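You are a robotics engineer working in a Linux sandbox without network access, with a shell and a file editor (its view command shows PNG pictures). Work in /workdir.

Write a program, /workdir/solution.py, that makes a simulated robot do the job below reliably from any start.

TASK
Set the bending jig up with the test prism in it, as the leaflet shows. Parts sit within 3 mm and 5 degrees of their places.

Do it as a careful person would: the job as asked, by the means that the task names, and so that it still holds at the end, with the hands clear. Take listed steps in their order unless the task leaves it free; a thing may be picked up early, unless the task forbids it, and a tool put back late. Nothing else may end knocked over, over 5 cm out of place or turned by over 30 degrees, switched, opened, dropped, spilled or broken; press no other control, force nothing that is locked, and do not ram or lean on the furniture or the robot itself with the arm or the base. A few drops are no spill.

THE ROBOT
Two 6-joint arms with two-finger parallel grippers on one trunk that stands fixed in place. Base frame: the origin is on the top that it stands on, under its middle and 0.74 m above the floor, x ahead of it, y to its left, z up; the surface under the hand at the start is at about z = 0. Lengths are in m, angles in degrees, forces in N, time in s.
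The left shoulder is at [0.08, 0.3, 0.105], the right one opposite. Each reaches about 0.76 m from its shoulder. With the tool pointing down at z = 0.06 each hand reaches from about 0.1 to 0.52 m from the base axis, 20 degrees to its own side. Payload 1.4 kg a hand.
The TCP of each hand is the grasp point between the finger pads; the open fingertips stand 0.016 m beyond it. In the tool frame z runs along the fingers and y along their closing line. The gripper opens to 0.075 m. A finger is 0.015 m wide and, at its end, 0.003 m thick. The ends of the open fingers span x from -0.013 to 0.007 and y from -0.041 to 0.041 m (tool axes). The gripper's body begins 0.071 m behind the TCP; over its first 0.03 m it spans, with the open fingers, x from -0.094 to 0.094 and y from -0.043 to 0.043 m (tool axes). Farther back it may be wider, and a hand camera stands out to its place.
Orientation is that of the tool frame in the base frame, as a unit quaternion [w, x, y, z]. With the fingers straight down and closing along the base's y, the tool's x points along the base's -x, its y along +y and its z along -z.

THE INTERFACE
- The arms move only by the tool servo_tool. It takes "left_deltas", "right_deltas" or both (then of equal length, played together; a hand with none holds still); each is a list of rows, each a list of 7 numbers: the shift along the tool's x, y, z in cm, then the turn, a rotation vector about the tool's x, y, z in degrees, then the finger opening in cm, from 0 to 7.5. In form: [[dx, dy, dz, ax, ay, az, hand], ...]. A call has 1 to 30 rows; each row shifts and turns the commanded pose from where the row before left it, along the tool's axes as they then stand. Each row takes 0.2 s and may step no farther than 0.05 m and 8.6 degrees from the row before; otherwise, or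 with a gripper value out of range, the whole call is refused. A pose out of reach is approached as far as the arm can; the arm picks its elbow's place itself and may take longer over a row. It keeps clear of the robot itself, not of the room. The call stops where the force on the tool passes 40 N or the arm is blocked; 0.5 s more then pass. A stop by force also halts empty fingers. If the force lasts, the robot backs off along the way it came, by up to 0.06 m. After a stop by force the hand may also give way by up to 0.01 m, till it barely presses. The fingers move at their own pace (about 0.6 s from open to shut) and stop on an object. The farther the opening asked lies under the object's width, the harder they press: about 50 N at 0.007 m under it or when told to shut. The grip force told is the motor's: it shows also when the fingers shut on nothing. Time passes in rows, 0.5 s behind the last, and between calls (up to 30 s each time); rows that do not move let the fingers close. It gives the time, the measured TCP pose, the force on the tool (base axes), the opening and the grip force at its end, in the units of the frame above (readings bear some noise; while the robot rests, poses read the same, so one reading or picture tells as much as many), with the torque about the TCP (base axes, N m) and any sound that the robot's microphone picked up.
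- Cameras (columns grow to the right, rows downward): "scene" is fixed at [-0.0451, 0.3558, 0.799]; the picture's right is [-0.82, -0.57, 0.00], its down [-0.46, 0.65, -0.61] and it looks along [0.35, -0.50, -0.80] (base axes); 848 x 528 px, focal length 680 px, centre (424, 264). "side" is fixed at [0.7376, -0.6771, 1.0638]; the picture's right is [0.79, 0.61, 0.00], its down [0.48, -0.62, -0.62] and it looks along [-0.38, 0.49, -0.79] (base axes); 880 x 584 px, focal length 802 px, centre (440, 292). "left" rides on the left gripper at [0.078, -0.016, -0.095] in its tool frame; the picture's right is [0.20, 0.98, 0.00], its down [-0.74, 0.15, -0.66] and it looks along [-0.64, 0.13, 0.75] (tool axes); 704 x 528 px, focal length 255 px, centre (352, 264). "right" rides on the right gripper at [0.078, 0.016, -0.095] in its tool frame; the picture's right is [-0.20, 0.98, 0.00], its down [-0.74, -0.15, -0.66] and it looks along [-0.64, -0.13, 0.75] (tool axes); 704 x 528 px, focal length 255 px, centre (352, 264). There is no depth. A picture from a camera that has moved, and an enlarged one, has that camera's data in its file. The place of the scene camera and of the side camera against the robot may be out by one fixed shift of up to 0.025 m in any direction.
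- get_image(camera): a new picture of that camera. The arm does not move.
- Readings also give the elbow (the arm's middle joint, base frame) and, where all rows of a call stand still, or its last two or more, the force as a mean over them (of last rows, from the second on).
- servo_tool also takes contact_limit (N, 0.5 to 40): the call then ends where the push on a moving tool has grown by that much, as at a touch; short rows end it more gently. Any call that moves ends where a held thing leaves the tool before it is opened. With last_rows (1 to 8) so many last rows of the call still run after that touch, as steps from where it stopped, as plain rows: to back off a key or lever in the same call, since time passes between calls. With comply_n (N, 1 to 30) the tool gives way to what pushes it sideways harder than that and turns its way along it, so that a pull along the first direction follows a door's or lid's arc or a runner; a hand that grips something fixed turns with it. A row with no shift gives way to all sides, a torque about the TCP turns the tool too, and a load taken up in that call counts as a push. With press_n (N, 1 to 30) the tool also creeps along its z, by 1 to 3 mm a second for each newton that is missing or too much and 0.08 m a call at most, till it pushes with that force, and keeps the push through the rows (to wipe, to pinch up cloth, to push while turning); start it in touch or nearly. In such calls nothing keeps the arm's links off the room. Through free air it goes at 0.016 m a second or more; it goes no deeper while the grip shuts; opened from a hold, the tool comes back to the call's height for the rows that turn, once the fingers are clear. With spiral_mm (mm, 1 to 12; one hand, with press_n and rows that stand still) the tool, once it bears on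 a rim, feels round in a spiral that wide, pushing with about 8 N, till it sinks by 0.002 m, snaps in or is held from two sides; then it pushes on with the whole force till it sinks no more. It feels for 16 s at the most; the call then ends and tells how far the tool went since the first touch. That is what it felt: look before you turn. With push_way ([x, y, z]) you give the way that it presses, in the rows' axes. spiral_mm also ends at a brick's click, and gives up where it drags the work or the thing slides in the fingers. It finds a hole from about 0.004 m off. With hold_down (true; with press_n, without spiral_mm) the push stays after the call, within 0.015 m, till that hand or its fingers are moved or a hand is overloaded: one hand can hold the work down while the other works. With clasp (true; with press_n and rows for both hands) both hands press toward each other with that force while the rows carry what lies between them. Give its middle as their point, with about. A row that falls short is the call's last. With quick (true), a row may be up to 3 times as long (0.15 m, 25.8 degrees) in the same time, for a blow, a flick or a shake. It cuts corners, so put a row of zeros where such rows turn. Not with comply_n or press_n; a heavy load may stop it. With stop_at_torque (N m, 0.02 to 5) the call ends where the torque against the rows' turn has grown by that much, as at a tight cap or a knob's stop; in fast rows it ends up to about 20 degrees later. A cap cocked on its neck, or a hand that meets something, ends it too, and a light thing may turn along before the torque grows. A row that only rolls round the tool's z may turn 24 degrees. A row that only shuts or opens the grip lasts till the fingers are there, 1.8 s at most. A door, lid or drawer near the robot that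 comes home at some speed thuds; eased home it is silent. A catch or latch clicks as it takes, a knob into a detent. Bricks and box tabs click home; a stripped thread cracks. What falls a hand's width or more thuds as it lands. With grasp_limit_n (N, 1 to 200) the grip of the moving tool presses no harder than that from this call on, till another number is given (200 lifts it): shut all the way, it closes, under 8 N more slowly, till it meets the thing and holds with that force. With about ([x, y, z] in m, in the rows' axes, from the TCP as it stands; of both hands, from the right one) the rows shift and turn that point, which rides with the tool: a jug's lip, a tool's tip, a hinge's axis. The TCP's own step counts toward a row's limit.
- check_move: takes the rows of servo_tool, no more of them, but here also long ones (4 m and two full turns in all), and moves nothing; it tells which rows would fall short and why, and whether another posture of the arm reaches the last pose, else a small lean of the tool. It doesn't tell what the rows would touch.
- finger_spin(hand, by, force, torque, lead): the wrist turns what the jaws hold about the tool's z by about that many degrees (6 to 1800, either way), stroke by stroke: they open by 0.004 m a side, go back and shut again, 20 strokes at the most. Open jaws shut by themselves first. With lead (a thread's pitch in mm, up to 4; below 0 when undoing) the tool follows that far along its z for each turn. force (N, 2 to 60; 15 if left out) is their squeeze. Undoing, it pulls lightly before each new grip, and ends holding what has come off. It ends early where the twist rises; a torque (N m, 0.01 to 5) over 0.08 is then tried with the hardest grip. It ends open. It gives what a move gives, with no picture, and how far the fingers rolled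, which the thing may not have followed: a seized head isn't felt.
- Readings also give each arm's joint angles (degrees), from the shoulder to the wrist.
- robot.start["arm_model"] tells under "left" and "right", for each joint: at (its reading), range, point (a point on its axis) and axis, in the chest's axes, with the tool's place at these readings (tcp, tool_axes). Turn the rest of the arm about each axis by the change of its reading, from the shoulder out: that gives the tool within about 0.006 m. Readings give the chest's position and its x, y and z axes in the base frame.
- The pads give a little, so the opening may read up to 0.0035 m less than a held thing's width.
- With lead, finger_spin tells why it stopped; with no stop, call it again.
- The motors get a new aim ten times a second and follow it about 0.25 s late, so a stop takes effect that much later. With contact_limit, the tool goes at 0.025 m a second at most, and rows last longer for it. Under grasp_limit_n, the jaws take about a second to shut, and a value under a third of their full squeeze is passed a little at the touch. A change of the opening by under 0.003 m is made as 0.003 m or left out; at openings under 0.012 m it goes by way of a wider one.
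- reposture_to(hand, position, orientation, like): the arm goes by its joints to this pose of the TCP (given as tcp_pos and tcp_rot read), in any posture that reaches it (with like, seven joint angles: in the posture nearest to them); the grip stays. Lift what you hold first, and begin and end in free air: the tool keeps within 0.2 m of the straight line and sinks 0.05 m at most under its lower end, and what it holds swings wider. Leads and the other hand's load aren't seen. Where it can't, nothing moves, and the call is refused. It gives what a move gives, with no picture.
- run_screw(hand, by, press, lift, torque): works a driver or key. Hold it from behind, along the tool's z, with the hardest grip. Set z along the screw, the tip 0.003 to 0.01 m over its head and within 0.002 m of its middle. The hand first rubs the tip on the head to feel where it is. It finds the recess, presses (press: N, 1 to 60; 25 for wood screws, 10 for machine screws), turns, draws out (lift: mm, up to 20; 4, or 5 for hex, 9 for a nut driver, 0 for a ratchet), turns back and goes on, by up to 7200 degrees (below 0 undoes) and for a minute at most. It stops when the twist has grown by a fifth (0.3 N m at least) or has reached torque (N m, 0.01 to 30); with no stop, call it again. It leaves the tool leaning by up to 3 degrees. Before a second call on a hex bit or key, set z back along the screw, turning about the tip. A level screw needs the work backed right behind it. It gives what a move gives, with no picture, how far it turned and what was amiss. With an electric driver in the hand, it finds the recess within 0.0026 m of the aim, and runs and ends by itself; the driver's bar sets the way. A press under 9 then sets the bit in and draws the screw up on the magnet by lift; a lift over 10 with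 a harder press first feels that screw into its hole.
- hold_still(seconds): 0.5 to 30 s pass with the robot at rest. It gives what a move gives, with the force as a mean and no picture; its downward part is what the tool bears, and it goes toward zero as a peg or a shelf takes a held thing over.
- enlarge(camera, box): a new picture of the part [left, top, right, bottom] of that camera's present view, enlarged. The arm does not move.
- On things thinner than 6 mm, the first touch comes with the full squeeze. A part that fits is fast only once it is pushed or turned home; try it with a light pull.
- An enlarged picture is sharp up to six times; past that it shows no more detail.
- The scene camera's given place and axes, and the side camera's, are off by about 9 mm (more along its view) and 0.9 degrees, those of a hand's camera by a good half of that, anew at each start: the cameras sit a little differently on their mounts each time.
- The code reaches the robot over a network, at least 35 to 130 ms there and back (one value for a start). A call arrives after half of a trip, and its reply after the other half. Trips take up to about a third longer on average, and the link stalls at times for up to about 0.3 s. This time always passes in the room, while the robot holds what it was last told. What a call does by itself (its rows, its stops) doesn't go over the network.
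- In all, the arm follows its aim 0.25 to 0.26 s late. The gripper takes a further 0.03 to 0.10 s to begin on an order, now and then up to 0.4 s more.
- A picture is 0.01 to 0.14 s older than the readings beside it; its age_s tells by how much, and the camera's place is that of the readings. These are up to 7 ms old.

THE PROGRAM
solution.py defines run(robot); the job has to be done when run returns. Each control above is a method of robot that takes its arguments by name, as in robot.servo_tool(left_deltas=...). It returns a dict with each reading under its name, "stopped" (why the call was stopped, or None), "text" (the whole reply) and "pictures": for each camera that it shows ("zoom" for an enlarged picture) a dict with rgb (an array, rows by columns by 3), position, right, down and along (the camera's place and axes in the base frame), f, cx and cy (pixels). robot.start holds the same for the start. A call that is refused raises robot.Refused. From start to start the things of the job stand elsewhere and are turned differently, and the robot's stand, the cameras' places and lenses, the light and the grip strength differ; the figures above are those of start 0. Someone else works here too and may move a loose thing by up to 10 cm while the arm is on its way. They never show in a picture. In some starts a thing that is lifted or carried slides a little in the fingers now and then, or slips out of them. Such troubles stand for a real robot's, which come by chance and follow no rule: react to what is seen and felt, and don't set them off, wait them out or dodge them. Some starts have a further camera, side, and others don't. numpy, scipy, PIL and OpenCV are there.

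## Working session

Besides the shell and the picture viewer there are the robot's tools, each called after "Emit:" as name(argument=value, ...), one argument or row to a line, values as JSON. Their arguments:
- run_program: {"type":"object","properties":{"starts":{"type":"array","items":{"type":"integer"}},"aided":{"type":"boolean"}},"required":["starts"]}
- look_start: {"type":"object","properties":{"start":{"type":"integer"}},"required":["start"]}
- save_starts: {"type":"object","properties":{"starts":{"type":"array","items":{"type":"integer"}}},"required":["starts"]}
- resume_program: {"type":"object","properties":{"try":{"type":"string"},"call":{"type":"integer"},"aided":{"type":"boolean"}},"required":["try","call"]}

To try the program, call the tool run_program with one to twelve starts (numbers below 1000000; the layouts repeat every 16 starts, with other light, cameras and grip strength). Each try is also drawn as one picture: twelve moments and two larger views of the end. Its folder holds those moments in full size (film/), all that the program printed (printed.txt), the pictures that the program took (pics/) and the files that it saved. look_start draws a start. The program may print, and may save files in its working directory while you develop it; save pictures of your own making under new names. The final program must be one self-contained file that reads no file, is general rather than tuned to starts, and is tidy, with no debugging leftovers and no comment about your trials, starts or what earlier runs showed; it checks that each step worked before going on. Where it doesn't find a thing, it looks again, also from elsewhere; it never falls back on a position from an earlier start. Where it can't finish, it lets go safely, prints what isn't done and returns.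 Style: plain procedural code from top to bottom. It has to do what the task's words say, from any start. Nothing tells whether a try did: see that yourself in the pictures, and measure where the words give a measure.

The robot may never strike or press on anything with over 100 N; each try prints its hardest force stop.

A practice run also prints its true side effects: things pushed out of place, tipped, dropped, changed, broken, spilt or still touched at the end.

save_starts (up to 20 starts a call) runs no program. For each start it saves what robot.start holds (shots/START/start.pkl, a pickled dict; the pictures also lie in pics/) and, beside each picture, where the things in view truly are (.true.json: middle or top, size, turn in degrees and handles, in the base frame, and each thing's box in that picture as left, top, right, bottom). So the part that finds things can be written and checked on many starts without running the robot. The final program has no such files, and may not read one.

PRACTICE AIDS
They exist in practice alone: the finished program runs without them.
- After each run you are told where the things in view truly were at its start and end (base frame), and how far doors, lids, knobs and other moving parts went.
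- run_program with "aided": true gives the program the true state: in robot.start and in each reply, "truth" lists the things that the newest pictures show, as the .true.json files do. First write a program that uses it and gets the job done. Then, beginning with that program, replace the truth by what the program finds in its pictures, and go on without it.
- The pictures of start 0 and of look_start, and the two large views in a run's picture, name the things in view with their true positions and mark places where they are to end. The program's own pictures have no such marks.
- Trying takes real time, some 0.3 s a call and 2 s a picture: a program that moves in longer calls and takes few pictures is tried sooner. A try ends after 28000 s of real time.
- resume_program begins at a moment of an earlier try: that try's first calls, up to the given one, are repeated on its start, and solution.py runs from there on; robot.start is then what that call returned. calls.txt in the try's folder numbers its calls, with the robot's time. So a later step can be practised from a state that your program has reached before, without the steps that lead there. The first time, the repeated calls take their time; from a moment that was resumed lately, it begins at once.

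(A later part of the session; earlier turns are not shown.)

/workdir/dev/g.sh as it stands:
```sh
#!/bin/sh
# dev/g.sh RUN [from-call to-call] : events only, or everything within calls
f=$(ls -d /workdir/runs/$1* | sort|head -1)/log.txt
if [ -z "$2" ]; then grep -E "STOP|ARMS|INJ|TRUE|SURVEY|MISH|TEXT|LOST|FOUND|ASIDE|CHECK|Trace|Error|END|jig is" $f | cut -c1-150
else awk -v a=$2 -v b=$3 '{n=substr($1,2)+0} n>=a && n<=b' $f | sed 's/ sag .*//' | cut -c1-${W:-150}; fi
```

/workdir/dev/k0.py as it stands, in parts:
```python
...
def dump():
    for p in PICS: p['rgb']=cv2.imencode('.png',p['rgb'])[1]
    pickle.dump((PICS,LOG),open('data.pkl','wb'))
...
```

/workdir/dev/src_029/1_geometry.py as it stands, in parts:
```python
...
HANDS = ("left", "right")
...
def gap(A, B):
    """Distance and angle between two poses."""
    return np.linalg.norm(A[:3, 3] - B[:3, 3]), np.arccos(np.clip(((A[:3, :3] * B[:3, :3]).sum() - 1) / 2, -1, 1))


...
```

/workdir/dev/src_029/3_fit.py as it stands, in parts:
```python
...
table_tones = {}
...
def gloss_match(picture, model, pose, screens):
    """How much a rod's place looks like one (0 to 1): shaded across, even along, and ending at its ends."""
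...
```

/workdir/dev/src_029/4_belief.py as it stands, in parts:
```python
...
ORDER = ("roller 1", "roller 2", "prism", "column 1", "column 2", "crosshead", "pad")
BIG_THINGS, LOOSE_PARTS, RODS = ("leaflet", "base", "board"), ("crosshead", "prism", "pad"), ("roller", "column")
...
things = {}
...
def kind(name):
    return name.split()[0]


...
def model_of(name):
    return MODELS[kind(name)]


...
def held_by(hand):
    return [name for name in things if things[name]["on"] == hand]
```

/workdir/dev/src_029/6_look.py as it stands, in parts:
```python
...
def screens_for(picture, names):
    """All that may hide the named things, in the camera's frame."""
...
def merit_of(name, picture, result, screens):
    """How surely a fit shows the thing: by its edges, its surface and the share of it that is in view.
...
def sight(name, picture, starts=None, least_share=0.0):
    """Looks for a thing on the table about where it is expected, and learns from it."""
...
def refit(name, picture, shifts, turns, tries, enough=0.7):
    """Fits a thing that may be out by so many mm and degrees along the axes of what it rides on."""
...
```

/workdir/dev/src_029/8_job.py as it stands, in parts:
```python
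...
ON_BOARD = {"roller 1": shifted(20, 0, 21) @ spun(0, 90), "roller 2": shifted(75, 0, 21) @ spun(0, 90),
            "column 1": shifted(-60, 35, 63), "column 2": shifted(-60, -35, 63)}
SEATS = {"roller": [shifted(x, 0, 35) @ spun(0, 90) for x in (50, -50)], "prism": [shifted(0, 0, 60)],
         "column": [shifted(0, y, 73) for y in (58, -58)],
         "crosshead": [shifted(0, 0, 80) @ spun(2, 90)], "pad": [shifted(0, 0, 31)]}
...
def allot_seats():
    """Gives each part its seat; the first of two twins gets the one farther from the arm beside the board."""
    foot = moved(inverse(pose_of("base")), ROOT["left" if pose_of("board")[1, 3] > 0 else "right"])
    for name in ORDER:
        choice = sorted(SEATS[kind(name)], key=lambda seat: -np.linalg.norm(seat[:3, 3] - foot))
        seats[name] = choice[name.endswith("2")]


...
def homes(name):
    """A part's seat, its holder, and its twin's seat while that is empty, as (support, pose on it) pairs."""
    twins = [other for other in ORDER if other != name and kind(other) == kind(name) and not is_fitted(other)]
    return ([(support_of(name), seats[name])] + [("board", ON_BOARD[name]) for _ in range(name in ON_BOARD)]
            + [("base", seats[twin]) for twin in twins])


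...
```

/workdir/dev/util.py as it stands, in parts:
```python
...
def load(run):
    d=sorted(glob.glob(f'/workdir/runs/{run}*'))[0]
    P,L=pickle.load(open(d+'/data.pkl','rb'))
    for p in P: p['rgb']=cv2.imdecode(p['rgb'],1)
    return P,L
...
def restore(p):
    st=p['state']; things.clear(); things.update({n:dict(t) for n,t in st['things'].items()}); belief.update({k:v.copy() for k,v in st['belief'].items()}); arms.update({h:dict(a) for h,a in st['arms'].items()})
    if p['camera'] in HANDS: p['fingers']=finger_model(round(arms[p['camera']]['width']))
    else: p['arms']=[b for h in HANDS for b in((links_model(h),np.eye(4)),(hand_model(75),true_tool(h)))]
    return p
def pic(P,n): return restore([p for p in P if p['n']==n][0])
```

```bash
cd /workdir && cat dev/hooks.py; cat dev/inj.sh; cat dev/res.sh; cat dev/show.py; cat dev/util.py; for n in 191 195 199; do echo == $n; dev/g.sh 030_start$n | tail -32; done
```

```text
# ======== development hooks
import time as _time, pickle as _pickle, traceback as _tb
np.set_printoptions(precision=2, suppress=True, linewidth=200)
_D = {"n": 0, "calls": 0, "t": 0, "pics": [], "t0": _time.time()}
_LOG = open("log.txt", "w") if __name__ != "__main__" else None
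def _log(*a): print(f"[{_D['calls']} {_D['t']:.0f}s]", *a, flush=True, file=_LOG)
def _wrap(name, after=None, before=None):
    f = globals()[name]
    def g(*a, **k):
        if before: before(*a, **k)
        r = f(*a, **k)
        if after: after(r, *a, **k)
        return r
    globals()[name] = g
class _Robot:
    def __init__(s, r): s.r = r; s.start = r.start; s.Refused = r.Refused
    def __getattr__(s, n):
        def f(**k):
            _D["calls"] += 1
            r = getattr(s.r, n)(**k); _D["t"] = r.get("t", _D["t"]); _D["reply"] = r
            if r.get("truth"): _D["truth"] = r["truth"]
            if r.get("stopped"): _log("STOPPED", r["stopped"])
            for l in r["text"].splitlines():
                if "sound" in l.lower() or "heard" in l.lower() or "short" in l.lower(): _log("TEXT", l[:200])
            return r
        return f
def _pic(p, *a, **k):
    _D["n"] += 1; p["n"] = _D["n"]; p["marks"] = []
    q = {k: v for k, v in p.items() if k in ("f", "cx", "cy", "camera", "given", "joints", "n", "marks")}
    q["state"] = dict(call=_D["calls"], things={n: dict(t) for n, t in things.items()}, belief={k: v.copy() for k, v in belief.items()}, arms={h: dict(a) for h, a in arms.items()}, truth=_D.get("truth"))
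    q["rgb"] = cv2.imencode(".jpg", p["rgb"], [cv2.IMWRITE_JPEG_QUALITY, 97, cv2.IMWRITE_JPEG_SAMPLING_FACTOR, cv2.IMWRITE_JPEG_SAMPLING_FACTOR_444])[1]
    _D["pics"].append(q)
_wrap("shoot", _pic)
def _kind(model): return next((k for k, m in MODELS.items() if m["points"] is model["points"]), "fingers")
def _bf(r, picture, model, expected, doubt, screens, starts, *a):
    c = twist(expected, r["pose"], model["middle"])
    _log(f"  fit #{picture.get('n')} {picture['camera']} f{picture['f']:.0f} {_kind(model)} s={r['score']:.2f} sh={r['share']:.2f} chi={c @ np.linalg.solve(doubt, c):.0f}", (c[:3] / MM).round(1), (c[3:] / DEG).round(1))
    if "marks" in picture: picture["marks"].append((_kind(model), r["score"], pixels(picture, moved(r["pose"], visible_edges(picture, model, r["pose"], screens)[0])).astype(np.float32)))
_wrap("best_fit", _bf)
_wrap("candidates", lambda r, name, picture, *a: _log(f"  cand #{picture.get('n')} {picture['camera']} {name}", [(round(float(e["merit"]), 2), (e["pose"][:3, 3] / MM).round().astype(int).tolist()) for e in r[:3]]))
def _bh(r, name, holds, take=None, put=None, margins=None):
    import sys
    if "plan_take" in (sys._getframe(2).f_code.co_name, sys._getframe(3).f_code.co_name) or sys._getframe(3).f_code.co_name == "put":
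        _log("PLAN", name, r and (r["hand"], round(float(r["cost"]), 2), *[(joints_to(r["hand"], r[k] @ r["grasp"]) / DEG).round().astype(int).tolist() for k in ("take", "put") if k in r], (inverse(r["grasp"])[:3, 3] / MM).round().tolist(), r["opening"]))
_wrap("best_hold", _bh)
_wrap("plan_lay_aside", lambda r, hand, name, *a: _log("ASIDE", name, (r[:3, 3] / MM).round()))
def _gl(tag):
    def f(r, hand, *a):
        T = true_tool(hand); goal = true_tool(hand, arms[hand]["aim"]); rep = _D["reply"]
        _log(f"  {tag} {hand[0]} z={goal[2,3]/MM:.0f} err", ((T[:3, 3] - goal[:3, 3]) / MM).round(1), f"{gap(T, goal)[1]/DEG:.1f}", "F", np.round(rep[hand + "_contact_force"]), f"w={arms[hand]['width']:.1f}", "sag", (arms[hand]["sag"] / DEG).round(1))
    return f
_wrap("shift_height", _gl("shift"))
_wrap("swing_through", _gl("swing"))
_wrap("lose", lambda r, name: _log("LOST", name, (last_places[name][-1] / MM).round()))
def _found(r, name):
    T = pose_of(name); _log("FOUND", name, things[name]["on"], (T[:3, 3] / MM).round(), "z", T[:3, 2].round(2), "#", _D["n"])
_wrap("find", _found)
_wrap("survey", lambda r: (_log("SURVEY", {n: (pose_of(n)[:2, 3] / MM).round().astype(int).tolist() for n in things if things[n]["on"] == "table"}), _log("ARMS", *[f"{(belief['mean'][SLOTS[h]][:6]/DEG).round(1)} {(belief['mean'][SLOTS[h]][12:15]/MM).round()}" for h in HANDS])))
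def _la(r, hand, name):
    if things[name]["on"] == support_of(name):
        L = things[name]["local"]; S = min(SEATS[kind(name)], key=lambda S: gap(S, L)[0]); k = PARTS[kind(name)]["axis"]
        if name == "pad": _log("CHECK xh", ((things["crosshead"]["local"] @ L)[:3, 3] / MM - [0, 0, 111]).round(1), (things["crosshead"]["local"][:3, 3] / MM - [0, 0, 80]).round(1))
        _log("CHECK", name, ((L[:3, 3] - S[:3, 3]) / MM).round(1), f"{np.arccos(min(1, abs(L[:3, k] @ S[:3, k]))) / DEG:.1f}")
_wrap("look_at", _la)
_wrap("set_fingers", lambda r, hand, o: _log("  fingers", hand, o, arms[hand]["width"], _D["reply"][hand + "_finger_force"]))
def _seat(r, hand, name, on, seat):
    D = r @ inverse(seat); _log("  SEAT", name, ((r[:3, 3] - seat[:3, 3]) / MM).round(1), (turn_vector(D[:3, :3]) / DEG).round(1))
_wrap("look_at_seat", _seat)
_Mishap_init = Mishap.__init__
Mishap.__init__ = lambda s, m: (_log("MISHAP", m), Exception.__init__(s, m))[1]
_run = run
def run(robot):
    try:
        _run(_Robot(robot))
    except Exception:
        print(_tb.format_exc())
    _log("END real", round(_time.time() - _D["t0"]), "cpu", round(_time.process_time()), "MB", __import__("resource").getrusage(0).ru_maxrss // 1024)
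    _pickle.dump((_D["pics"], None), open("data.pkl", "wb"))
#!/bin/sh
# dev/inj.sh COUNT [pool] : builds a solution with injected drops
cd /workdir; ./build.sh; echo "_COUNT = $1; _POOL = ${2:-ORDER}" >> solution.py; cat dev/drop2.py >> solution.py
#!/bin/sh
# dev/res.sh RUN PIC : builds a resuming solution and prints the call number
cd /workdir; ./build.sh; echo "_FROM = ('$1', $2)" >> solution.py; cat dev/resume.py >> solution.py
python3 -c "
import pickle
P,_=pickle.load(open('runs/$1/data.pkl','rb')); c=[p for p in P if p['n']==$2][0]['state']['call']; print('call',c)
print([l for l in open('runs/$1/calls.txt').read().splitlines() if l.split()[0].strip(':.')==str(c)][0][:150])"
import sys
exec(open('/workdir/dev/util.py').read())
P,_=load(sys.argv[1]); ims=[]
sc=float(os.environ.get('S',0.6))
for n in sys.argv[2:]:
    p=[p for p in P if p['n']==int(n)][0]; im=p['rgb'].copy(); last={}
    for k,s,pts in p['marks']: last[k]=(s,pts)
    for (k,(s,pts)),col in zip(last.items(),[(255,0,0),(0,255,0),(255,255,0),(0,255,255)]*3):
        if not os.environ.get('RAW'):
            for a in pts: cv2.circle(im,(int((a[0]-.5)*16),int((a[1]-.5)*16)),14,col,-1,cv2.LINE_AA,4)
    cv2.putText(im,f"{n} "+' '.join(f'{k} {s:.2f}' for k,(s,_) in last.items()),(5,25),0,.8,(255,0,255),2); ims.append(im)
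mont(ims,'/tmp/a.png',min(len(ims),3 if sc<.8 else 2),sc)
import pickle,cv2,numpy as np,glob,os
for _f in sorted(glob.glob('/workdir/src/*.py')): exec(compile(open(_f).read(),_f,'exec'))
np.set_printoptions(precision=2,suppress=True,linewidth=170)
def load(run):
    d=sorted(glob.glob(f'/workdir/runs/{run}*'))[0]
    P,L=pickle.load(open(d+'/data.pkl','rb'))
    for p in P: p['rgb']=cv2.imdecode(p['rgb'],1)
    return P,L
def mont(ims,out='/tmp/a.png',cols=2,scale=1.0):
    ims=[cv2.resize(i,None,fx=scale,fy=scale,interpolation=cv2.INTER_AREA if scale<1 else cv2.INTER_CUBIC) for i in ims]
    W=max(i.shape[1] for i in ims);H=max(i.shape[0] for i in ims)
    m=np.zeros((H*((len(ims)+cols-1)//cols),W*cols,3),np.uint8)
    for k,i in enumerate(ims):
        if i.ndim==2: i=np.dstack([i]*3)
        m[(k//cols)*H:(k//cols)*H+i.shape[0],(k%cols)*W:(k%cols)*W+i.shape[1]]=i
    cv2.imwrite(out,m[...,::-1])
def draw(p,m,T,screens=(),im=None,col=(255,0,0)):
    im=p['rgb'].copy() if im is None else im
    for a in pixels(p,moved(T,visible_edges(p,m,T,screens)[0])): cv2.circle(im,(int((a[0]-.5)*16),int((a[1]-.5)*16)),10,col,-1,cv2.LINE_AA,4)
    return im
def rpose(r,h):
    q=r[h+'_tcp_rot']
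    return frame(r[h+'_tcp_pos'],Rotation.from_quat([q[1],q[2],q[3],q[0]]).as_matrix())
def cpose(p):
    u,_,v=np.linalg.svd(np.stack([p['right'],p['down'],p['along']],1))
    return frame(p['position'],u@v)
def jread(r,h):
    a=np.array(r[h+'_joint angles'])[[0,1,3,4,5,6]]; a[4]-=90
    return a*DEG*([-1,1,1,1,-1,-1] if h=='left' else 1)
import json
KIND={'bending jig base':'base','jig parts board':'board','test prism':'prism','crosshead':'crosshead','pressure pad':'pad','leaflet':'leaflet','support roller':'roller','guide column':'column'}
def true_pose(t):
    k=KIND[t['name']]; c=t['centre']
    if k=='roller': return frame(c)@spun(2,t['yaw'])@spun(0,90)
    return frame([c[0],c[1],c[2] if k in('prism','column') else t['foot_top_z'][0]])@spun(2,t['yaw']+(90 if k=='crosshead' else 0))
def truths(s):
    T={}
    for f in sorted(glob.glob(f'/workdir/shots/{s}/pics/*.true.json')):
        for t in json.load(open(f))['things']: T[KIND[t['name']]]=true_pose(t)
    return T
def shot(s): return pickle.load(open(f'/workdir/shots/{s}/start.pkl','rb'))
def restore(p):
    st=p['state']; things.clear(); things.update({n:dict(t) for n,t in st['things'].items()}); belief.update({k:v.copy() for k,v in st['belief'].items()}); arms.update({h:dict(a) for h,a in st['arms'].items()})
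    if p['camera'] in HANDS: p['fingers']=finger_model(round(arms[p['camera']]['width']))
    else: p['arms']=[b for h in HANDS for b in((links_model(h),np.eye(4)),(hand_model(75),true_tool(h)))]
    return p
def pic(P,n): return restore([p for p in P if p['n']==n][0])
== 191
[28 97s] SURVEY {'leaflet': [697, 180], 'crosshead': [447, 293], 'prism': [434, 131], 'pad': [363, 468], 'board': [324, -198], 'base': [253, 72]}
[28 97s] ARMS [-0.   0.1  0.3  1.  -1.1  0. ] [ 5. -3. -2.] [-0.4  0.3  0.3  2.8 -1.  -1.5] [12. -0. -2.]
[53 141s] CHECK roller 1 [-0.6  0.2  0.1] 0.2
[79 190s] CHECK roller 2 [-0.5  0.4  0.4] 0.1
[100 243s] CHECK prism [ 0.1  0.5 -0. ] 0.8
[122 291s] CHECK column 1 [-0.3  0.3 -0.1] 0.6
[141 324s] CHECK column 2 [ 0.1 -0.5  0. ] 0.2
[153 356s] ASIDE crosshead [395. 180.   0.]
[197 456s] CHECK crosshead [-1.2 -0.2  0.1] 0.3
[214 497s] TEXT heard: thud
[215 498s] INJECT pad [267.  82. 176.]
[216 499s] MISHAP injected drop of pad
[216 499s] LOST pad [267.  82. 187.]
[224 532s] FOUND pad table [508. 306.  22.] z [ 0. -0. -1.] # 68
[234 557s] STOPPED stopped in row 8 (left hand): the held thing left the tool; the commanded pose is now the measured one
[234 557s] MISHAP the left arm was stopped: stopped in row 8 (left hand): the held thing left the tool; the commanded pose is now the measured one
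[234 557s] LOST pad [510. 306.  39.]
[237 559s] FOUND pad table [478. 302.  22.] z [-0. -0. -1.] # 72
[245 574s] ASIDE pad [170. 360.  24.]
[256 622s] LOST pad [169. 360.  13.]
[258 622s] FOUND pad table [167. 361.  22.] z [-0. -0. -1.] # 79
[258 622s] MISHAP there is no free way for the left arm
[259 626s] MISHAP there is no free way for the left arm
[259 626s] MISHAP there is no free way for the left arm
[259 626s] MISHAP there is no free way for the left arm
[259 626s] MISHAP there is no free way for the left arm
[261 636s] END real 937 cpu 338 MB 241
== 195
[34 107s] SURVEY {'leaflet': [651, -137], 'crosshead': [470, 346], 'board': [431, -360], 'base': [324, -37], 'prism': [286, 299], 'pad': [584, 195]}
[34 107s] ARMS [-0.4  0.  -0.2 -1.7 -1.5  2.6] [-9. -4. -1.] [-0.   0.   0.2  1.2 -0.4 -1.4] [ 7. -1. -2.]
[55 147s] CHECK roller 1 [-0.1  0.4 -0. ] 0.5
[77 191s] CHECK roller 2 [-0.6  0.3  0.2] 0.5
[101 244s] CHECK prism [-0.7  1.1 -1.2] 0.2
[124 297s] CHECK column 1 [-0.1  1.1 -0.2] 1.0
[143 334s] CHECK column 2 [ 0.4 -0.6 -0.2] 0.0
[154 364s] ASIDE crosshead [395. 135.   0.]
[186 434s] INJECT crosshead [396. 137.  54.]
[187 436s] MISHAP injected drop of crosshead
[187 436s] LOST crosshead [396. 137.  73.]
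[190 437s] FOUND crosshead table [392. 130.   0.] z [0. 0. 1.] # 64
[214 490s] CHECK crosshead [ 0.6 -1.2 -0.8] 0.1
[232 538s] INJECT pad [319. -39. 161.]
[233 539s] MISHAP injected drop of pad
[233 539s] LOST pad [318. -39. 172.]
[302 812s] MISHAP the pad can't be found
[366 1060s] MISHAP the pad can't be found
[431 1318s] MISHAP the pad can't be found
[494 1580s] MISHAP the pad can't be found
[555 1840s] MISHAP the pad can't be found
[556 1848s] END real 1811 cpu 629 MB 280
== 199
[51 140s] SURVEY {'crosshead': [399, 261], 'leaflet': [625, -60], 'board': [381, -282], 'pad': [355, 144], 'base': [206, -16], 'prism': [232, 364]}
[51 140s] ARMS [-0.2  1.  -0.  -0.8 -0.1 -2.3] [-3.  2. -1.] [ 0.2  0.5 -0.3 -3.5 -0.4  5.2] [-17.  -5.  -1.]
[80 196s] CHECK roller 1 [-0.4  0.3  0.1] 0.3
[103 244s] CHECK roller 2 [-0.2  0.4  0.1] 0.4
[130 310s] CHECK prism [ 1.   0.9 -1.1] 0.6
[145 354s] INJECT column 1 [177.  30. 136.]
[146 355s] MISHAP injected drop of column 1
[146 355s] LOST column 1 [176.  29. 136.]
[213 664s] MISHAP the column 1 can't be found
[277 968s] MISHAP the column 1 can't be found
[342 1268s] MISHAP the column 1 can't be found
[408 1575s] MISHAP the column 1 can't be found
[473 1879s] MISHAP the column 1 can't be found
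[474 1890s] END real 1725 cpu 538 MB 273
```

```bash
cd /workdir && ls runs/030_start199 runs/030_start199/film; cat dev/drop2.py; dev/g.sh 030_start199 140 175 | head -70
```

```text
runs/030_start199:
calls.txt
data.pkl
film
film.png
log.txt
pics
printed.txt
solution.py

runs/030_start199/film:
00_0s.png
01_52s.png
02_121s.png
03_182s.png
04_302s.png
05_461s.png
06_710s.png
07_946s.png
08_1128s.png
09_1312s.png
10_1620s.png
11_1890s.png


# ======== injected drops on the way
import os as _os
_rng = np.random.default_rng([int(_time.time() * 1000) % 100000, _os.getpid()])
_todo = {n: int(_rng.uniform(6, 40)) for n in _rng.choice(_POOL, _COUNT, replace=False)}
_follow = follow
def _callers():
    import sys
    f, out = sys._getframe(1), []
    while f: out.append(f.f_code.co_name); f = f.f_back
    return out
def follow(hand, path, *more):
    import sys
    name = next(iter(held_by(hand)), None)
    if name in _todo and arms[hand]["opening"] == 0 and {"take", "travel"} & set(_callers()):
        k = _todo[name]
        if k < len(path):
            del _todo[name]
            robot = rig["robot"]; grip = arms[hand]["grip"]
            class R:
                def __getattr__(s, n): return getattr(robot, n)
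                def servo_tool(s, **kw):
                    rows = kw[hand + "_deltas"]
                    if len(rows) < 30 or k + 3 == 30:
                        for row in rows[-3:]: row[6] = min(75, grip + 6) / 10
                    return robot.servo_tool(**kw)
            rig["robot"] = R()
            try: _follow(hand, path[:k + 3])
            finally: rig["robot"] = robot
            arms[hand]["opening"] = min(75, grip + 6); _follow(hand, [arms[hand]["aim"]] * 2)
            _log("INJECT", name, (pose_of(name)[:3, 3] / MM).round())
            arms[hand]["opening"] = 0; _follow(hand, [arms[hand]["aim"]] * 3)
            forget_command(hand)
            raise Mishap("injected drop of " + name)
        _todo[name] -= len(path)
    return _follow(hand, path, *more)
[140 342s]   fit #55 right f417 board s=0.78 sh=0.52 chi=1 [-0.5  0.6 -0. ] [ 0.1 -0.1 -0. ]
[140 342s]   fit #55 right f417 board s=0.78 sh=0.52 chi=0 [-0.5  0.7 -0.1] [ 0.1 -0.1 -0. ]
[140 342s]   fit #55 right f417 column s=0.89 sh=0.76 chi=0 [ 0.1  0.5 -0.3] [-0.2  0.1  0. ]
[141 344s]   fingers right 0 13.0 53.8
[142 346s]   shift r z=128 err [-0.3  1.3 -5.8] 0.8 F [-4. -1. -5.] w=13.0
[143 346s]   fit #56 right f628 column s=0.84 sh=0.72 chi=0 [-1.7  0.  -0.1] [ 0.1  1.5 -0. ]
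[143 346s]   fit #56 right f628 column s=0.84 sh=0.72 chi=0 [-1.7  0.  -0. ] [ 0.1  1.5 -0. ]
[143 346s] PLAN column 1 ('right', 0.29, [69, 7, 101, 54, 1, -2], [7.0, 0.0, 31.0], 0)
[145 354s] INJECT column 1 [177.  30. 136.]
[146 355s] MISHAP injected drop of column 1
[146 355s] LOST column 1 [176.  29. 136.]
[147 356s]   fingers right 26 26.1 0.1
[148 356s]   fit #57 right f255 base s=0.77 sh=0.50 chi=2 [-0.3  0.6 -0.4] [ 0.4  0.2 -0.3]
[148 356s]   fit #57 right f255 base s=0.77 sh=0.50 chi=0 [-0.3  0.6 -0.4] [ 0.4  0.3 -0.3]
[148 356s]   fit #57 right f255 column s=0.73 sh=0.78 chi=0 [ 0.6 -0.1 -0.2] [ 0.2 -0.1  0. ]
[148 356s]   fit #57 right f255 column s=0.07 sh=0.78 chi=0 [0.4 0.6 0. ] [ 0.8 -0.3  0. ]
[148 356s]   cand #57 right column 1 [(0.35, [129, 29, 25]), (0.25, [207, 96, 25]), (0.22, [175, 32, 73])]
[148 356s]   fit #57 right f255 column s=0.39 sh=0.69 chi=2 [ 0.6  1.9 -3.6] [ 4.8 -1.4 -0. ]
[148 356s]   fit #57 right f255 column s=0.58 sh=0.66 chi=0 [ 0.  -0.1 -0.2] [-0.3 -0.  -0. ]
[148 356s]   cand #57 right column 1 [(0.37, [134, 29, 39]), (0.14, [204, 87, 39]), (0.1, [167, 17, 87])]
[148 356s]   fit #57 right f255 column s=0.39 sh=0.67 chi=0 [-0.1 -0.2  0.3] [-0.4  0.   0. ]
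[148 356s]   cand #57 right column 1 [(0.12, [274, 70, 55]), (0.11, [193, 67, 55]), (0.09, [169, 26, 103])]
[148 356s]   cand #57 right column 1 [(0.4, [217, 114, 7]), (0.38, [223, 123, 7]), (0.12, [197, 76, 55])]
[149 356s]   cand #58 right column 1 [(0.32, [216, 112, 7]), (0.31, [221, 121, 7]), (0.2, [230, 115, 7])]
[151 373s]   swing r z=251 err [ 5.   0.8 -9.4] 1.6 F [-1.  0.  3.] w=26.1
[153 385s]   swing l z=175 err [ 0.2 -0.9 -1.2] 0.4 F [-1. -3.  4.] w=51.9
[154 385s]   fit #59 left f255 board s=0.85 sh=0.88 chi=0 [ 0.2 -0.9 -0.5] [-0.1  0.  -0. ]
[154 385s]   fit #59 left f255 board s=0.85 sh=0.87 chi=0 [ 0.2 -1.  -0.4] [-0.2 -0.1  0. ]
[154 385s]   fit #59 left f255 base s=0.74 sh=0.55 chi=0 [-0.3  0.2 -0.1] [0.1 0.  0.1]
[154 385s]   fit #59 left f255 base s=0.75 sh=0.55 chi=0 [-0.3  0.2 -0.2] [ 0.2 -0.   0.1]
[154 385s]   fit #59 left f255 column s=0.07 sh=0.71 chi=0 [ 0.1 -0.1 -0. ] [-0.2 -0.2  0. ]
[154 385s]   cand #59 left column 1 [(0.36, [316, -308, 15]), (0.16, [313, -281, 15]), (0.1, [319, -221, 15])]
[154 385s]   fit #59 left f255 column s=0.48 sh=1.00 chi=0 [ 0.  -0.   0.1] [-0.4 -0.3 -0. ]
[154 385s]   cand #59 left column 1 [(0.41, [304, -272, 26]), (0.38, [307, -290, 26]), (0.09, [301, -215, 26])]
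[154 385s]   fit #59 left f255 column s=0.45 sh=1.00 chi=0 [-0.5  0.8  0.6] [ 0.5  0.3 -0. ]
[154 385s]   fit #59 left f255 column s=0.47 sh=1.00 chi=0 [-0.7  1.   0.8] [1.5 1.1 0. ]
[154 385s]   fit #59 left f255 column s=0.85 sh=0.78 chi=0 [-0. -0. -0.] [0.1 0.2 0. ]
[154 385s]   fit #59 left f255 column s=0.34 sh=0.76 chi=4 [-2.6  0.   0.3] [-0.3 -3.1 -0. ]
[154 385s]   cand #59 left column 1 [(0.6, [339, -146, 25]), (0.3, [327, -140, 25]), (0.15, [184, 81, 25])]
[154 385s]   fit #59 left f255 column s=0.61 sh=0.72 chi=0 [-0.2  0.2 -1.4] [-1.4 -1.5 -0. ]
[154 385s]   fit #59 left f255 column s=0.53 sh=0.84 chi=3 [1.8 1.3 4. ] [ 5.3 -6.  -0. ]
[154 385s]   cand #59 left column 1 [(0.29, [336, -149, 39]), (0.25, [339, -152, 39]), (0.2, [134, 49, 39])]
[154 385s]   fit #59 left f255 column s=0.54 sh=0.85 chi=1 [-1.1 -0.4 -2. ] [4.1 4.4 0. ]
[154 385s]   fit #59 left f255 column s=0.53 sh=0.76 chi=0 [-0.1 -0.  -0.4] [0.4 0.6 0. ]
[154 385s]   cand #59 left column 1 [(0.33, [324, -131, 55]), (0.23, [324, -131, 55]), (0.12, [131, 55, 55])]
[154 385s]   fit #59 left f255 column s=0.56 sh=0.80 chi=1 [-1.  -0.1 -1.8] [3.6 4.4 0. ]
[154 385s]   fit #59 left f255 column s=0.56 sh=0.77 chi=0 [ 0.2 -0.2  0.8] [-1.1 -0.7  0. ]
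[154 385s]   cand #59 left column 1 [(0.14, [176, 76, 7]), (0.11, [127, 41, 7]), (0.1, [287, 67, 7])]
[156 406s]   swing l z=244 err [ 0.4 -1.  -0.2] 0.2 F [-0. -3. -3.] w=51.9
[157 406s]   rss 238 243
[157 406s]   cand #60 scene column 1 [(0.61, [372, -163, 7]), (0.61, [360, -157, 7]), (0.56, [375, -160, 7])]
[158 406s]   cand #61 scene column 1 [(0.31, [364, -158, 7]), (0.21, [370, -158, 7]), (0.05, [347, -147, 7])]
[159 406s]   cand #62 side column 1 [(0.62, [369, -160, 7]), (0.52, [372, -160, 7]), (0.04, [250, -112, 7])]
[160 406s]   cand #63 side column 1 [(0.31, [373, -158, 7]), (0.24, [359, -158, 7]), (0.03, [356, -158, 7])]
[163 428s]   swing l z=175 err [ 2.1 -0.5  1. ] 0.3 F [-2. -1.  2.] w=51.9
[164 428s]   fit #64 left f255 board s=0.84 sh=0.96 chi=0 [0.7 0.5 2. ] [-0.  -0.2  0. ]
[164 428s]   fit #64 left f255 board s=0.84 sh=0.96 chi=0 [0.7 0.5 2. ] [-0.1 -0.2  0.1]
[164 428s]   fit #64 left f255 base s=0.76 sh=0.53 chi=1 [ 0.  -0.3  0.4] [0.1 0.  0.1]
[164 428s]   fit #64 left f255 base s=0.76 sh=0.53 chi=0 [ 0.1 -0.3  0.4] [ 0.1 -0.   0.2]
[164 428s]   fit #64 left f255 column s=0.16 sh=0.70 chi=0 [-0.   0.  -0.1] [-0.3 -0.2 -0. ]
[164 428s]   cand #64 left column 1 [(0.6, [352, -147, 15]), (0.52, [354, -141, 15]), (0.48, [316, -299, 15])]
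[164 428s]   fit #64 left f255 column s=0.60 sh=1.00 chi=4 [3.9 6.6 0.8] [ 0.5  1.4 -0. ]
[164 428s]   fit #64 left f255 column s=0.59 sh=1.00 chi=4 [-4.8  5.8 -3.1] [ 0.5  2.6 -0. ]
[164 428s]   cand #64 left column 1 [(0.43, [307, -263, 26]), (0.39, [352, -153, 26]), (0.27, [468, -147, 26])]
[164 428s]   fit #64 left f255 column s=0.47 sh=1.00 chi=1 [-1.4  2.6  1.1] [ 3.9  2.2 -0. ]
[164 428s]   fit #64 left f255 column s=0.62 sh=1.00 chi=1 [1.7 2.5 1. ] [ 4.2 -3.7 -0. ]
[164 428s]   fit #64 left f255 column s=0.72 sh=0.78 chi=0 [ 0.1 -0.1 -0.1] [ 0.4 -0.2 -0. ]
[164 428s]   fit #64 left f255 column s=0.16 sh=0.65 chi=1 [ 0.9  0.  -0.7] [-0.2  2.4 -0. ]
[164 428s]   cand #64 left column 1 [(0.53, [342, -131, 25]), (0.49, [342, -126, 25]), (0.22, [347, -155, 25])]
[164 428s]   fit #64 left f255 column s=0.60 sh=1.00 chi=4 [4.4 6.6 1.6] [ 1.2  2.2 -0. ]
```

```bash
cd /workdir && RAW=1 S=0.9 python3 dev/show.py 030_start199 57 59 60 62
```

```text
(no output)
```

View /tmp/a.png

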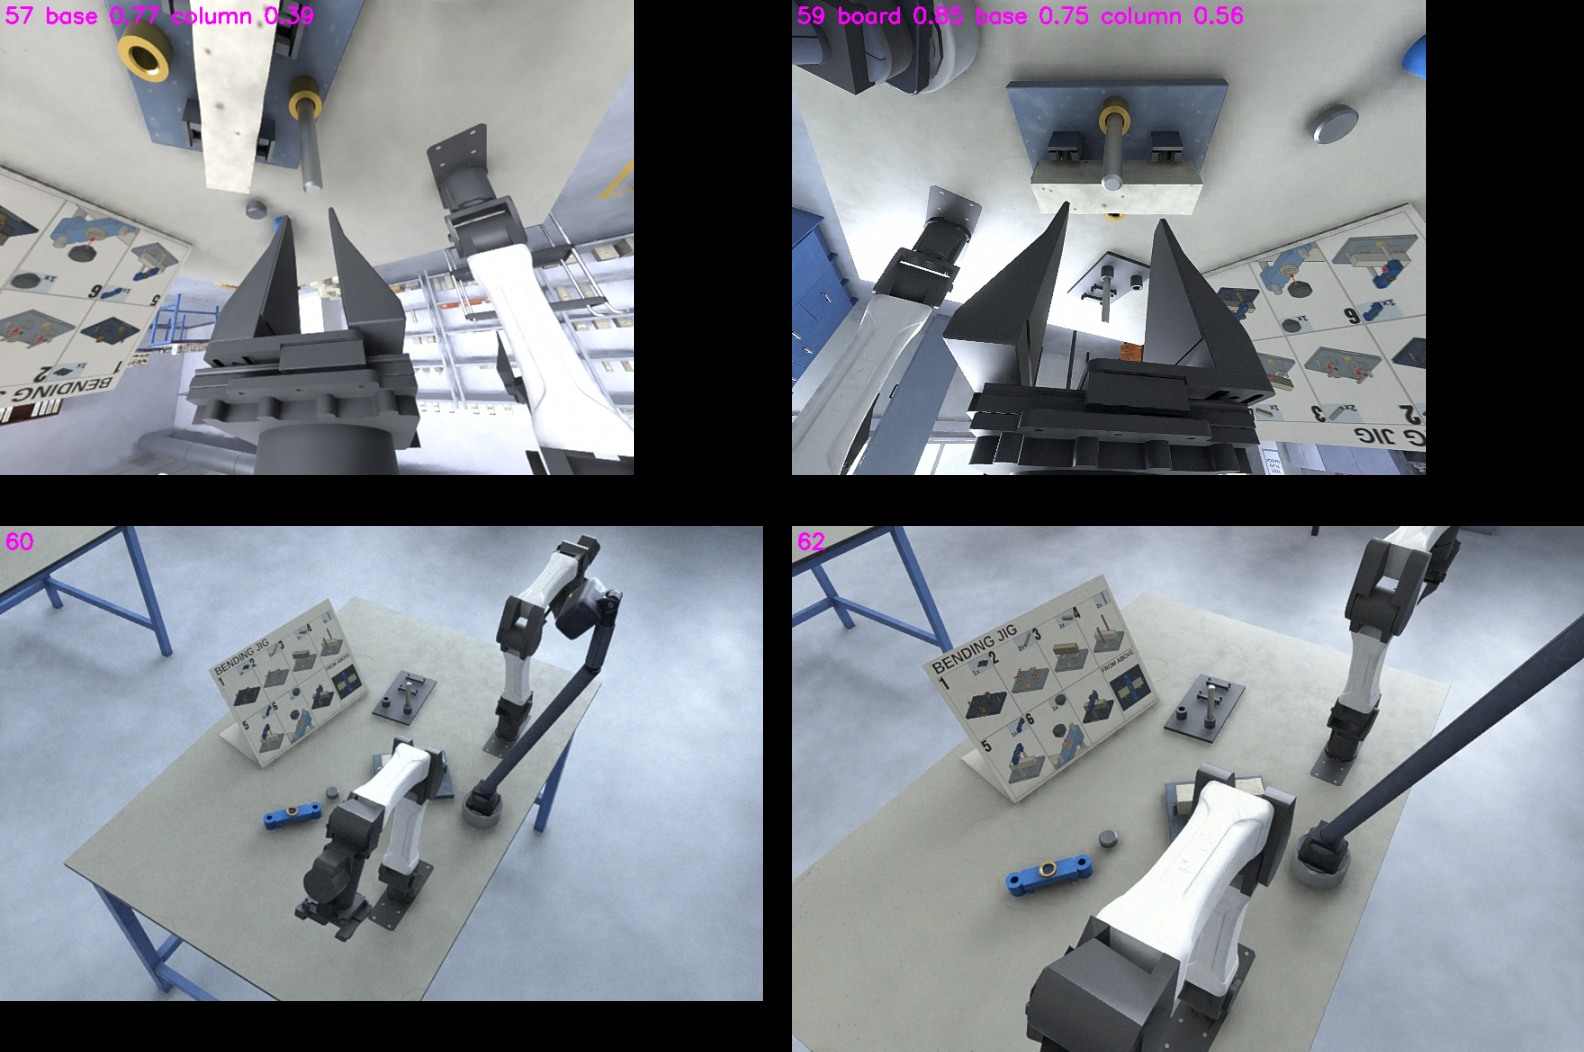

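```bash
cd /workdir && cat dev/supp.py; cat > /tmp/t.py <<'E'
exec(open('/workdir/dev/util.py').read())
P,_=load('030_start199')
for n in (57,59,64):
    p=pic(P,n); allot_seats()
    sight('base',p,least_share=0.1)
    name='column 1'
    for on,local in homes(name):
        things[name]={'on':on,'local':local}
        r=refit(name,p,[1.6]*3,[2.8]*3,16,1); things[name]['local']=r['local']
        sc=screens_for(p,[name])
        print(n,on,local[:3,3]*1000,r['score'],r['share'],gloss_match(p,model_of(name),r['pose'],sc),merit_of(name,p,r,sc))
        del things[name]
E
python3 /tmp/t.py
```

```text
import sys,re
exec(open('/workdir/dev/util.py').read())
# replays the pictures in which a part was found on a support
for d in sorted(sum((glob.glob('/workdir/runs/'+a) for a in sys.argv[1:]),[])):
    if not os.path.exists(d+'/log.txt') or not os.path.exists(d+'/data.pkl'): continue
    L=open(d+'/log.txt').read().splitlines()
    ev=[(k,m) for k,l in enumerate(L) for m in [re.search(r'FOUND (.*?) (board|base|crosshead) (\[.*?\]).*# (\d+)',l)] if m]
    if not ev: continue
    try: P,_=load(d.split('/')[-1])
    except Exception as e: continue
    for k,m in ev:
        name=m[1]; nxt=next((l for l in L[k+1:] if 'MISHAP' in l or 'fingers ' in l or 'PLAN' in l and name not in l),'')
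        p=pic(P,int(m[4])); things.pop(name,None); allot_seats(); table_tones.clear()
        shoot=lambda *a: p
        ok=seek_on_supports(name,p)
        print(d.split('/')[-1],m[4],name,m[2],m[3],'BAD ' if 'MISHAP' in nxt else 'good','->',ok and (things[name]['on'],(pose_of(name)[:3,3]/MM).round().tolist()),flush=True)
57 base [ 0. 58. 73.] 0.7268406585734865 0.7827586206896552 0.15341602 0.1895653104214066
57 board [-60.  35.  63.] 0.0 0.0 0.0 0.0
57 base [  0. -58.  73.] 0.07272985881760785 0.7820069204152249 0.06537096 0.008082515751015477
59 base [ 0. 58. 73.] 0.843780797712988 0.7849829351535836 0.26004475 0.3730153133369968
59 board [-60.  35.  63.] 0.07183072220637679 0.7086092715231788 0.039362684 0.004806665020334782
59 base [  0. -58.  73.] 0.33246721707535026 0.7602739726027398 0.13349903 0.0754528865664152
64 base [ 0. 58. 73.] 0.7186659146096886 0.775438596491228 0.1269586 0.1551093846631035
64 board [-60.  35.  63.] 0.15751404015664922 0.705685618729097 0.036522474 0.009779764237783335
64 base [  0. -58.  73.] 0.15805204213918256 0.6498316498316499 0.14610685 0.039257228496277954
```

```bash
cd /workdir && nproc && cat > dev/homes.py <<'E'
import sys
exec(open('/workdir/dev/util.py').read())
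out=[]
for d in sorted(sum((glob.glob('/workdir/runs/'+a) for a in sys.argv[2:]),[])):
    try: P,_=load(d.split('/')[-1])
    except Exception: continue
    cnt=0
    for q in P:
        if q['camera'] not in HANDS or 'roller 1' not in q['state']['things'] and 'roller 2' not in q['state']['things']: continue
        p=restore(q)
        if any(held_by(h) for h in HANDS) or any(n not in things for n in ('base','board')): continue
        if sum(n not in things for n in ORDER[:5])>0: continue
        cnt+=1
        if cnt>14: break
        table_tones.clear()
        for on in ('base','board'):
            if not sight(on,p,least_share=0.1): continue
            for k in RODS:
                hs=SEATS[k] if on=='base' else [v for n,v in ON_BOARD.items() if kind(n)==k]
                for local in hs:
                    occ=[n for n in things if kind(n)==k and things[n]['on']==on and gap(things[n]['local'],local)[0]<0.006]
                    name=occ[0] if occ else k+' 3'
                    keep=things.get(name)
                    things[name]={'on':on,'local':local}
                    r=refit(name,p,[1.6]*3,[2.8]*3,16,1); things[name]['local']=r['local']
                    if r['count']:
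                        sc=screens_for(p,[name])
                        out.append((d[-8:],q['n'],q['f'],k,on,bool(occ),r['score'],r['share'],r['count'],gloss_match(p,model_of(name),r['pose'],sc),merit_of(name,p,r,sc)))
                    del things[name]
                    if keep: things[name]=keep
pickle.dump(out,open(sys.argv[1],'wb'))
E
(OMP_NUM_THREADS=1 timeout 550 python3 dev/homes.py /tmp/h1.pkl '030_start19[0-4]' & OMP_NUM_THREADS=1 timeout 550 python3 dev/homes.py /tmp/h2.pkl '030_start19[6-8]' '027_start17[0-1]' & wait); ls -la /tmp/h?.pkl
```

```text
2
-rw-r--r-- 1 agent agent 19551 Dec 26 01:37 /tmp/h1.pkl
-rw-r--r-- 1 agent agent 12819 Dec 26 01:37 /tmp/h2.pkl
```

```bash
cd /workdir && python3 - <<'E'
import pickle,numpy as np
np.set_printoptions(precision=2,suppress=True,linewidth=200)
o=pickle.load(open('/tmp/h1.pkl','rb'))+pickle.load(open('/tmp/h2.pkl','rb'))
for k in ('roller','column'):
  for on in ('base','board'):
    for occ in (True,False):
        a=np.array([(e[6]*min(1,.5+e[7]),e[9],e[10],e[7]) for e in o if e[3:6]==(k,on,occ) and e[7]>0.25])
        if len(a): print(k,on,occ,len(a),'worth',np.percentile(a[:,0],[0,10,50,90,100]),'gloss',np.percentile(a[:,1],[0,10,50,90,100]),'merit',np.percentile(a[:,2],[0,10,50,90,100]))
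E
```

```text
roller base True 29 worth [0.61 0.65 0.8  0.9  0.92] gloss [0.   0.   0.45 0.51 0.55] merit [0.   0.   0.55 0.72 0.78]
roller base False 12 worth [0.41 0.45 0.46 0.48 0.52] gloss [0. 0. 0. 0. 0.] merit [0. 0. 0. 0. 0.]
roller board True 61 worth [0.56 0.71 0.81 0.89 0.91] gloss [0.   0.3  0.74 0.83 0.86] merit [0.   0.4  0.78 0.87 0.91]
roller board False 50 worth [0.14 0.26 0.39 0.53 0.6 ] gloss [0.   0.   0.18 0.31 0.47] merit [0.   0.   0.11 0.17 0.32]
column base True 3 worth [0.73 0.76 0.87 0.88 0.88] gloss [0.21 0.21 0.22 0.31 0.33] merit [0.27 0.28 0.31 0.46 0.5 ]
column base False 47 worth [0.08 0.09 0.24 0.37 0.48] gloss [0.   0.   0.06 0.12 0.14] merit [0.   0.   0.01 0.05 0.08]
column board True 52 worth [0.55 0.71 0.81 0.89 0.93] gloss [0.   0.   0.32 0.5  0.77] merit [0.   0.   0.42 0.69 0.88]
column board False 2 worth [0.09 0.09 0.09 0.09 0.09] gloss [0. 0. 0. 0. 0.] merit [0. 0. 0. 0. 0.]
```

```bash
cd /workdir && dev/g.sh 030_start195 228 245 | head -50
```

```text
[228 527s]   fingers left 0 32.699999999999996 50.5
[229 529s]   shift l z=49 err [-1.5  1.7 -4.1] 1.0 F [-7.  1. -3.] w=32.7
[230 529s]   fit #75 left f848 pad s=0.83 sh=0.82 chi=0 [-0.  -0.1  0.4] [ 0.1  0.5 -0. ]
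[230 529s]   fit #75 left f848 pad s=0.83 sh=0.82 chi=0 [-0.1 -0.1  0.4] [ 0.1  0.5 -0. ]
[230 529s] PLAN pad ('left', 0.26, [-50, 25, 71, 65, 5, 4], [5.0, -0.0, 23.0], 0)
[232 538s] INJECT pad [319. -39. 161.]
[233 539s] MISHAP injected drop of pad
[233 539s] LOST pad [318. -39. 172.]
[234 541s]   fingers left 46 45.6 0.0
[235 541s]   fit #76 left f255 board s=0.86 sh=0.72 chi=0 [-0.9  0.9 -0.2] [ 0.  0. -0.]
[235 541s]   fit #76 left f255 board s=0.86 sh=0.72 chi=0 [-0.5  1.2 -0.5] [-0.  -0.1 -0.3]
[235 541s]   fit #76 left f255 base s=0.83 sh=0.29 chi=0 [ 0.2 -0.2 -0. ] [-0.1 -0.  -0. ]
[235 541s]   fit #76 left f255 base s=0.83 sh=0.29 chi=0 [ 0.2 -0.2  0. ] [-0.2 -0.1 -0.1]
[235 541s]   cand #76 left pad [(0.43, [472, -250, 8]), (0.29, [431, -300, 25]), (0.15, [437, -259, 25])]
[235 541s]   fit #76 left f255 pad s=0.51 sh=1.00 chi=1 [-1.1 -0.5  1.1] [-4.6  1.7 -0.1]
[235 541s]   fit #76 left f255 pad s=0.45 sh=0.69 chi=1 [-0.2  0.2 -1. ] [ 4. -6.  0.]
[235 541s]   cand #76 left pad [(0.49, [457, -232, 19]), (0.44, [398, -342, 19]), (0.22, [431, -247, 36])]
[235 541s]   fit #76 left f255 pad s=0.53 sh=1.00 chi=0 [-0.1 -0.1  0.3] [-1.6  2.4 -0. ]
[235 541s]   fit #76 left f255 pad s=0.70 sh=0.62 chi=2 [-0.4  0.2  0.6] [-9.7  2.7  0. ]
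[235 541s]   cand #76 left pad [(0.19, [233, -66, 35]), (0.1, [443, -46, 35]), (0.07, [355, 89, 35])]
[235 541s]   cand #76 left pad [(0.21, [268, -51, 32]), (0.21, [227, -51, 49]), (0.15, [233, -60, 49])]
[235 541s]   fit #76 left f255 pad s=0.38 sh=0.62 chi=3 [ 2.6 -5.5  1. ] [ 2.2  1.5 -0.3]
[235 541s]   fit #76 left f255 pad s=0.29 sh=0.67 chi=0 [ 1.3 -0.8  0.5] [-2.5  0.2  0. ]
[235 541s]   cand #76 left pad [(0.17, [364, -84, 65]), (0.14, [285, 10, 65]), (0.13, [233, -51, 65])]
[235 541s]   fit #76 left f255 pad s=0.55 sh=0.96 chi=4 [-1.8  1.2  4. ] [ 2.3 10.2 -0. ]
[235 541s]   cand #76 left pad [(0.44, [414, -146, 6]), (0.38, [411, -152, 6]), (0.19, [455, -50, 17])]
[236 541s]   cand #77 left pad [(0.35, [416, -148, 6]), (0.22, [413, -154, 6]), (0.14, [404, -139, 17])]
[238 561s]   swing l z=248 err [ 4.5 -1.7 -0.2] 0.6 F [ 1. -0.  2.] w=45.6
[240 572s]   swing r z=175 err [-2.1 -1.3 -8.6] 1.4 F [-0. -2.  1.] w=42.9
[241 572s]   fit #78 right f255 base s=0.67 sh=0.29 chi=0 [ 0.3  0.  -0.7] [-0.2 -0.1 -0. ]
[241 572s]   fit #78 right f255 base s=0.68 sh=0.29 chi=0 [ 0.2  0.1 -1.3] [-0.5  0.   0.1]
[241 572s]   cand #78 right pad [(0.5, [440, 59, 35]), (0.48, [434, 62, 35]), (0.45, [457, 71, 35])]
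[241 572s]   fit #78 right f255 pad s=0.55 sh=0.63 chi=1 [ 0.7  0.3 -0.6] [-4.7 -1.7  0. ]
[241 572s]   fit #78 right f255 pad s=0.50 sh=0.61 chi=1 [-0.4 -0.3 -0. ] [ 4.1 -3.6 -0. ]
[241 572s]   cand #78 right pad [(0.5, [425, 45, 49]), (0.48, [443, 56, 49]), (0.42, [440, 71, 49])]
[241 572s]   fit #78 right f255 pad s=0.57 sh=0.58 chi=0 [-0.1 -0.7  0.9] [-3.7 -2.5 -0. ]
[241 572s]   fit #78 right f255 pad s=0.54 sh=0.55 chi=1 [0.4 0.1 0. ] [-5.6  2.8 -0. ]
[241 572s]   cand #78 right pad [(0.47, [405, 24, 65]), (0.42, [422, 39, 65]), (0.35, [399, 30, 65])]
[241 572s]   fit #78 right f255 pad s=0.58 sh=0.59 chi=2 [1.1 0.2 0.1] [-5.4 -8.3 -0. ]
[241 572s]   fit #78 right f255 pad s=0.48 sh=0.52 chi=0 [ 0.  -0.1 -0.4] [-1.8 -0.   0. ]
[241 572s]   fit #78 right f255 pad s=0.47 sh=0.93 chi=5 [ 0.3  2.1 -4.1] [13.8  1.7 -0.1]
[241 572s]   cand #78 right pad [(0.43, [455, 81, 17]), (0.42, [458, 78, 17]), (0.41, [458, 96, 6])]
[242 572s]   cand #79 right pad [(0.31, [465, 77, 17]), (0.28, [480, 94, 6]), (0.25, [471, 91, 6])]
[244 588s]   swing r z=242 err [ 0.3 -0.4  8.1] 1.7 F [-2. -0.  1.] w=42.9
[245 588s]   rss 178 250
[245 588s]   cand #80 scene pad [(0.67, [167, 15, 17]), (0.66, [150, 30, 6]), (0.66, [147, 21, 6])]
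```

```bash
cd /workdir && S=1.1 python3 dev/show.py 030_start195 76 78
```

```text
(no output)
```

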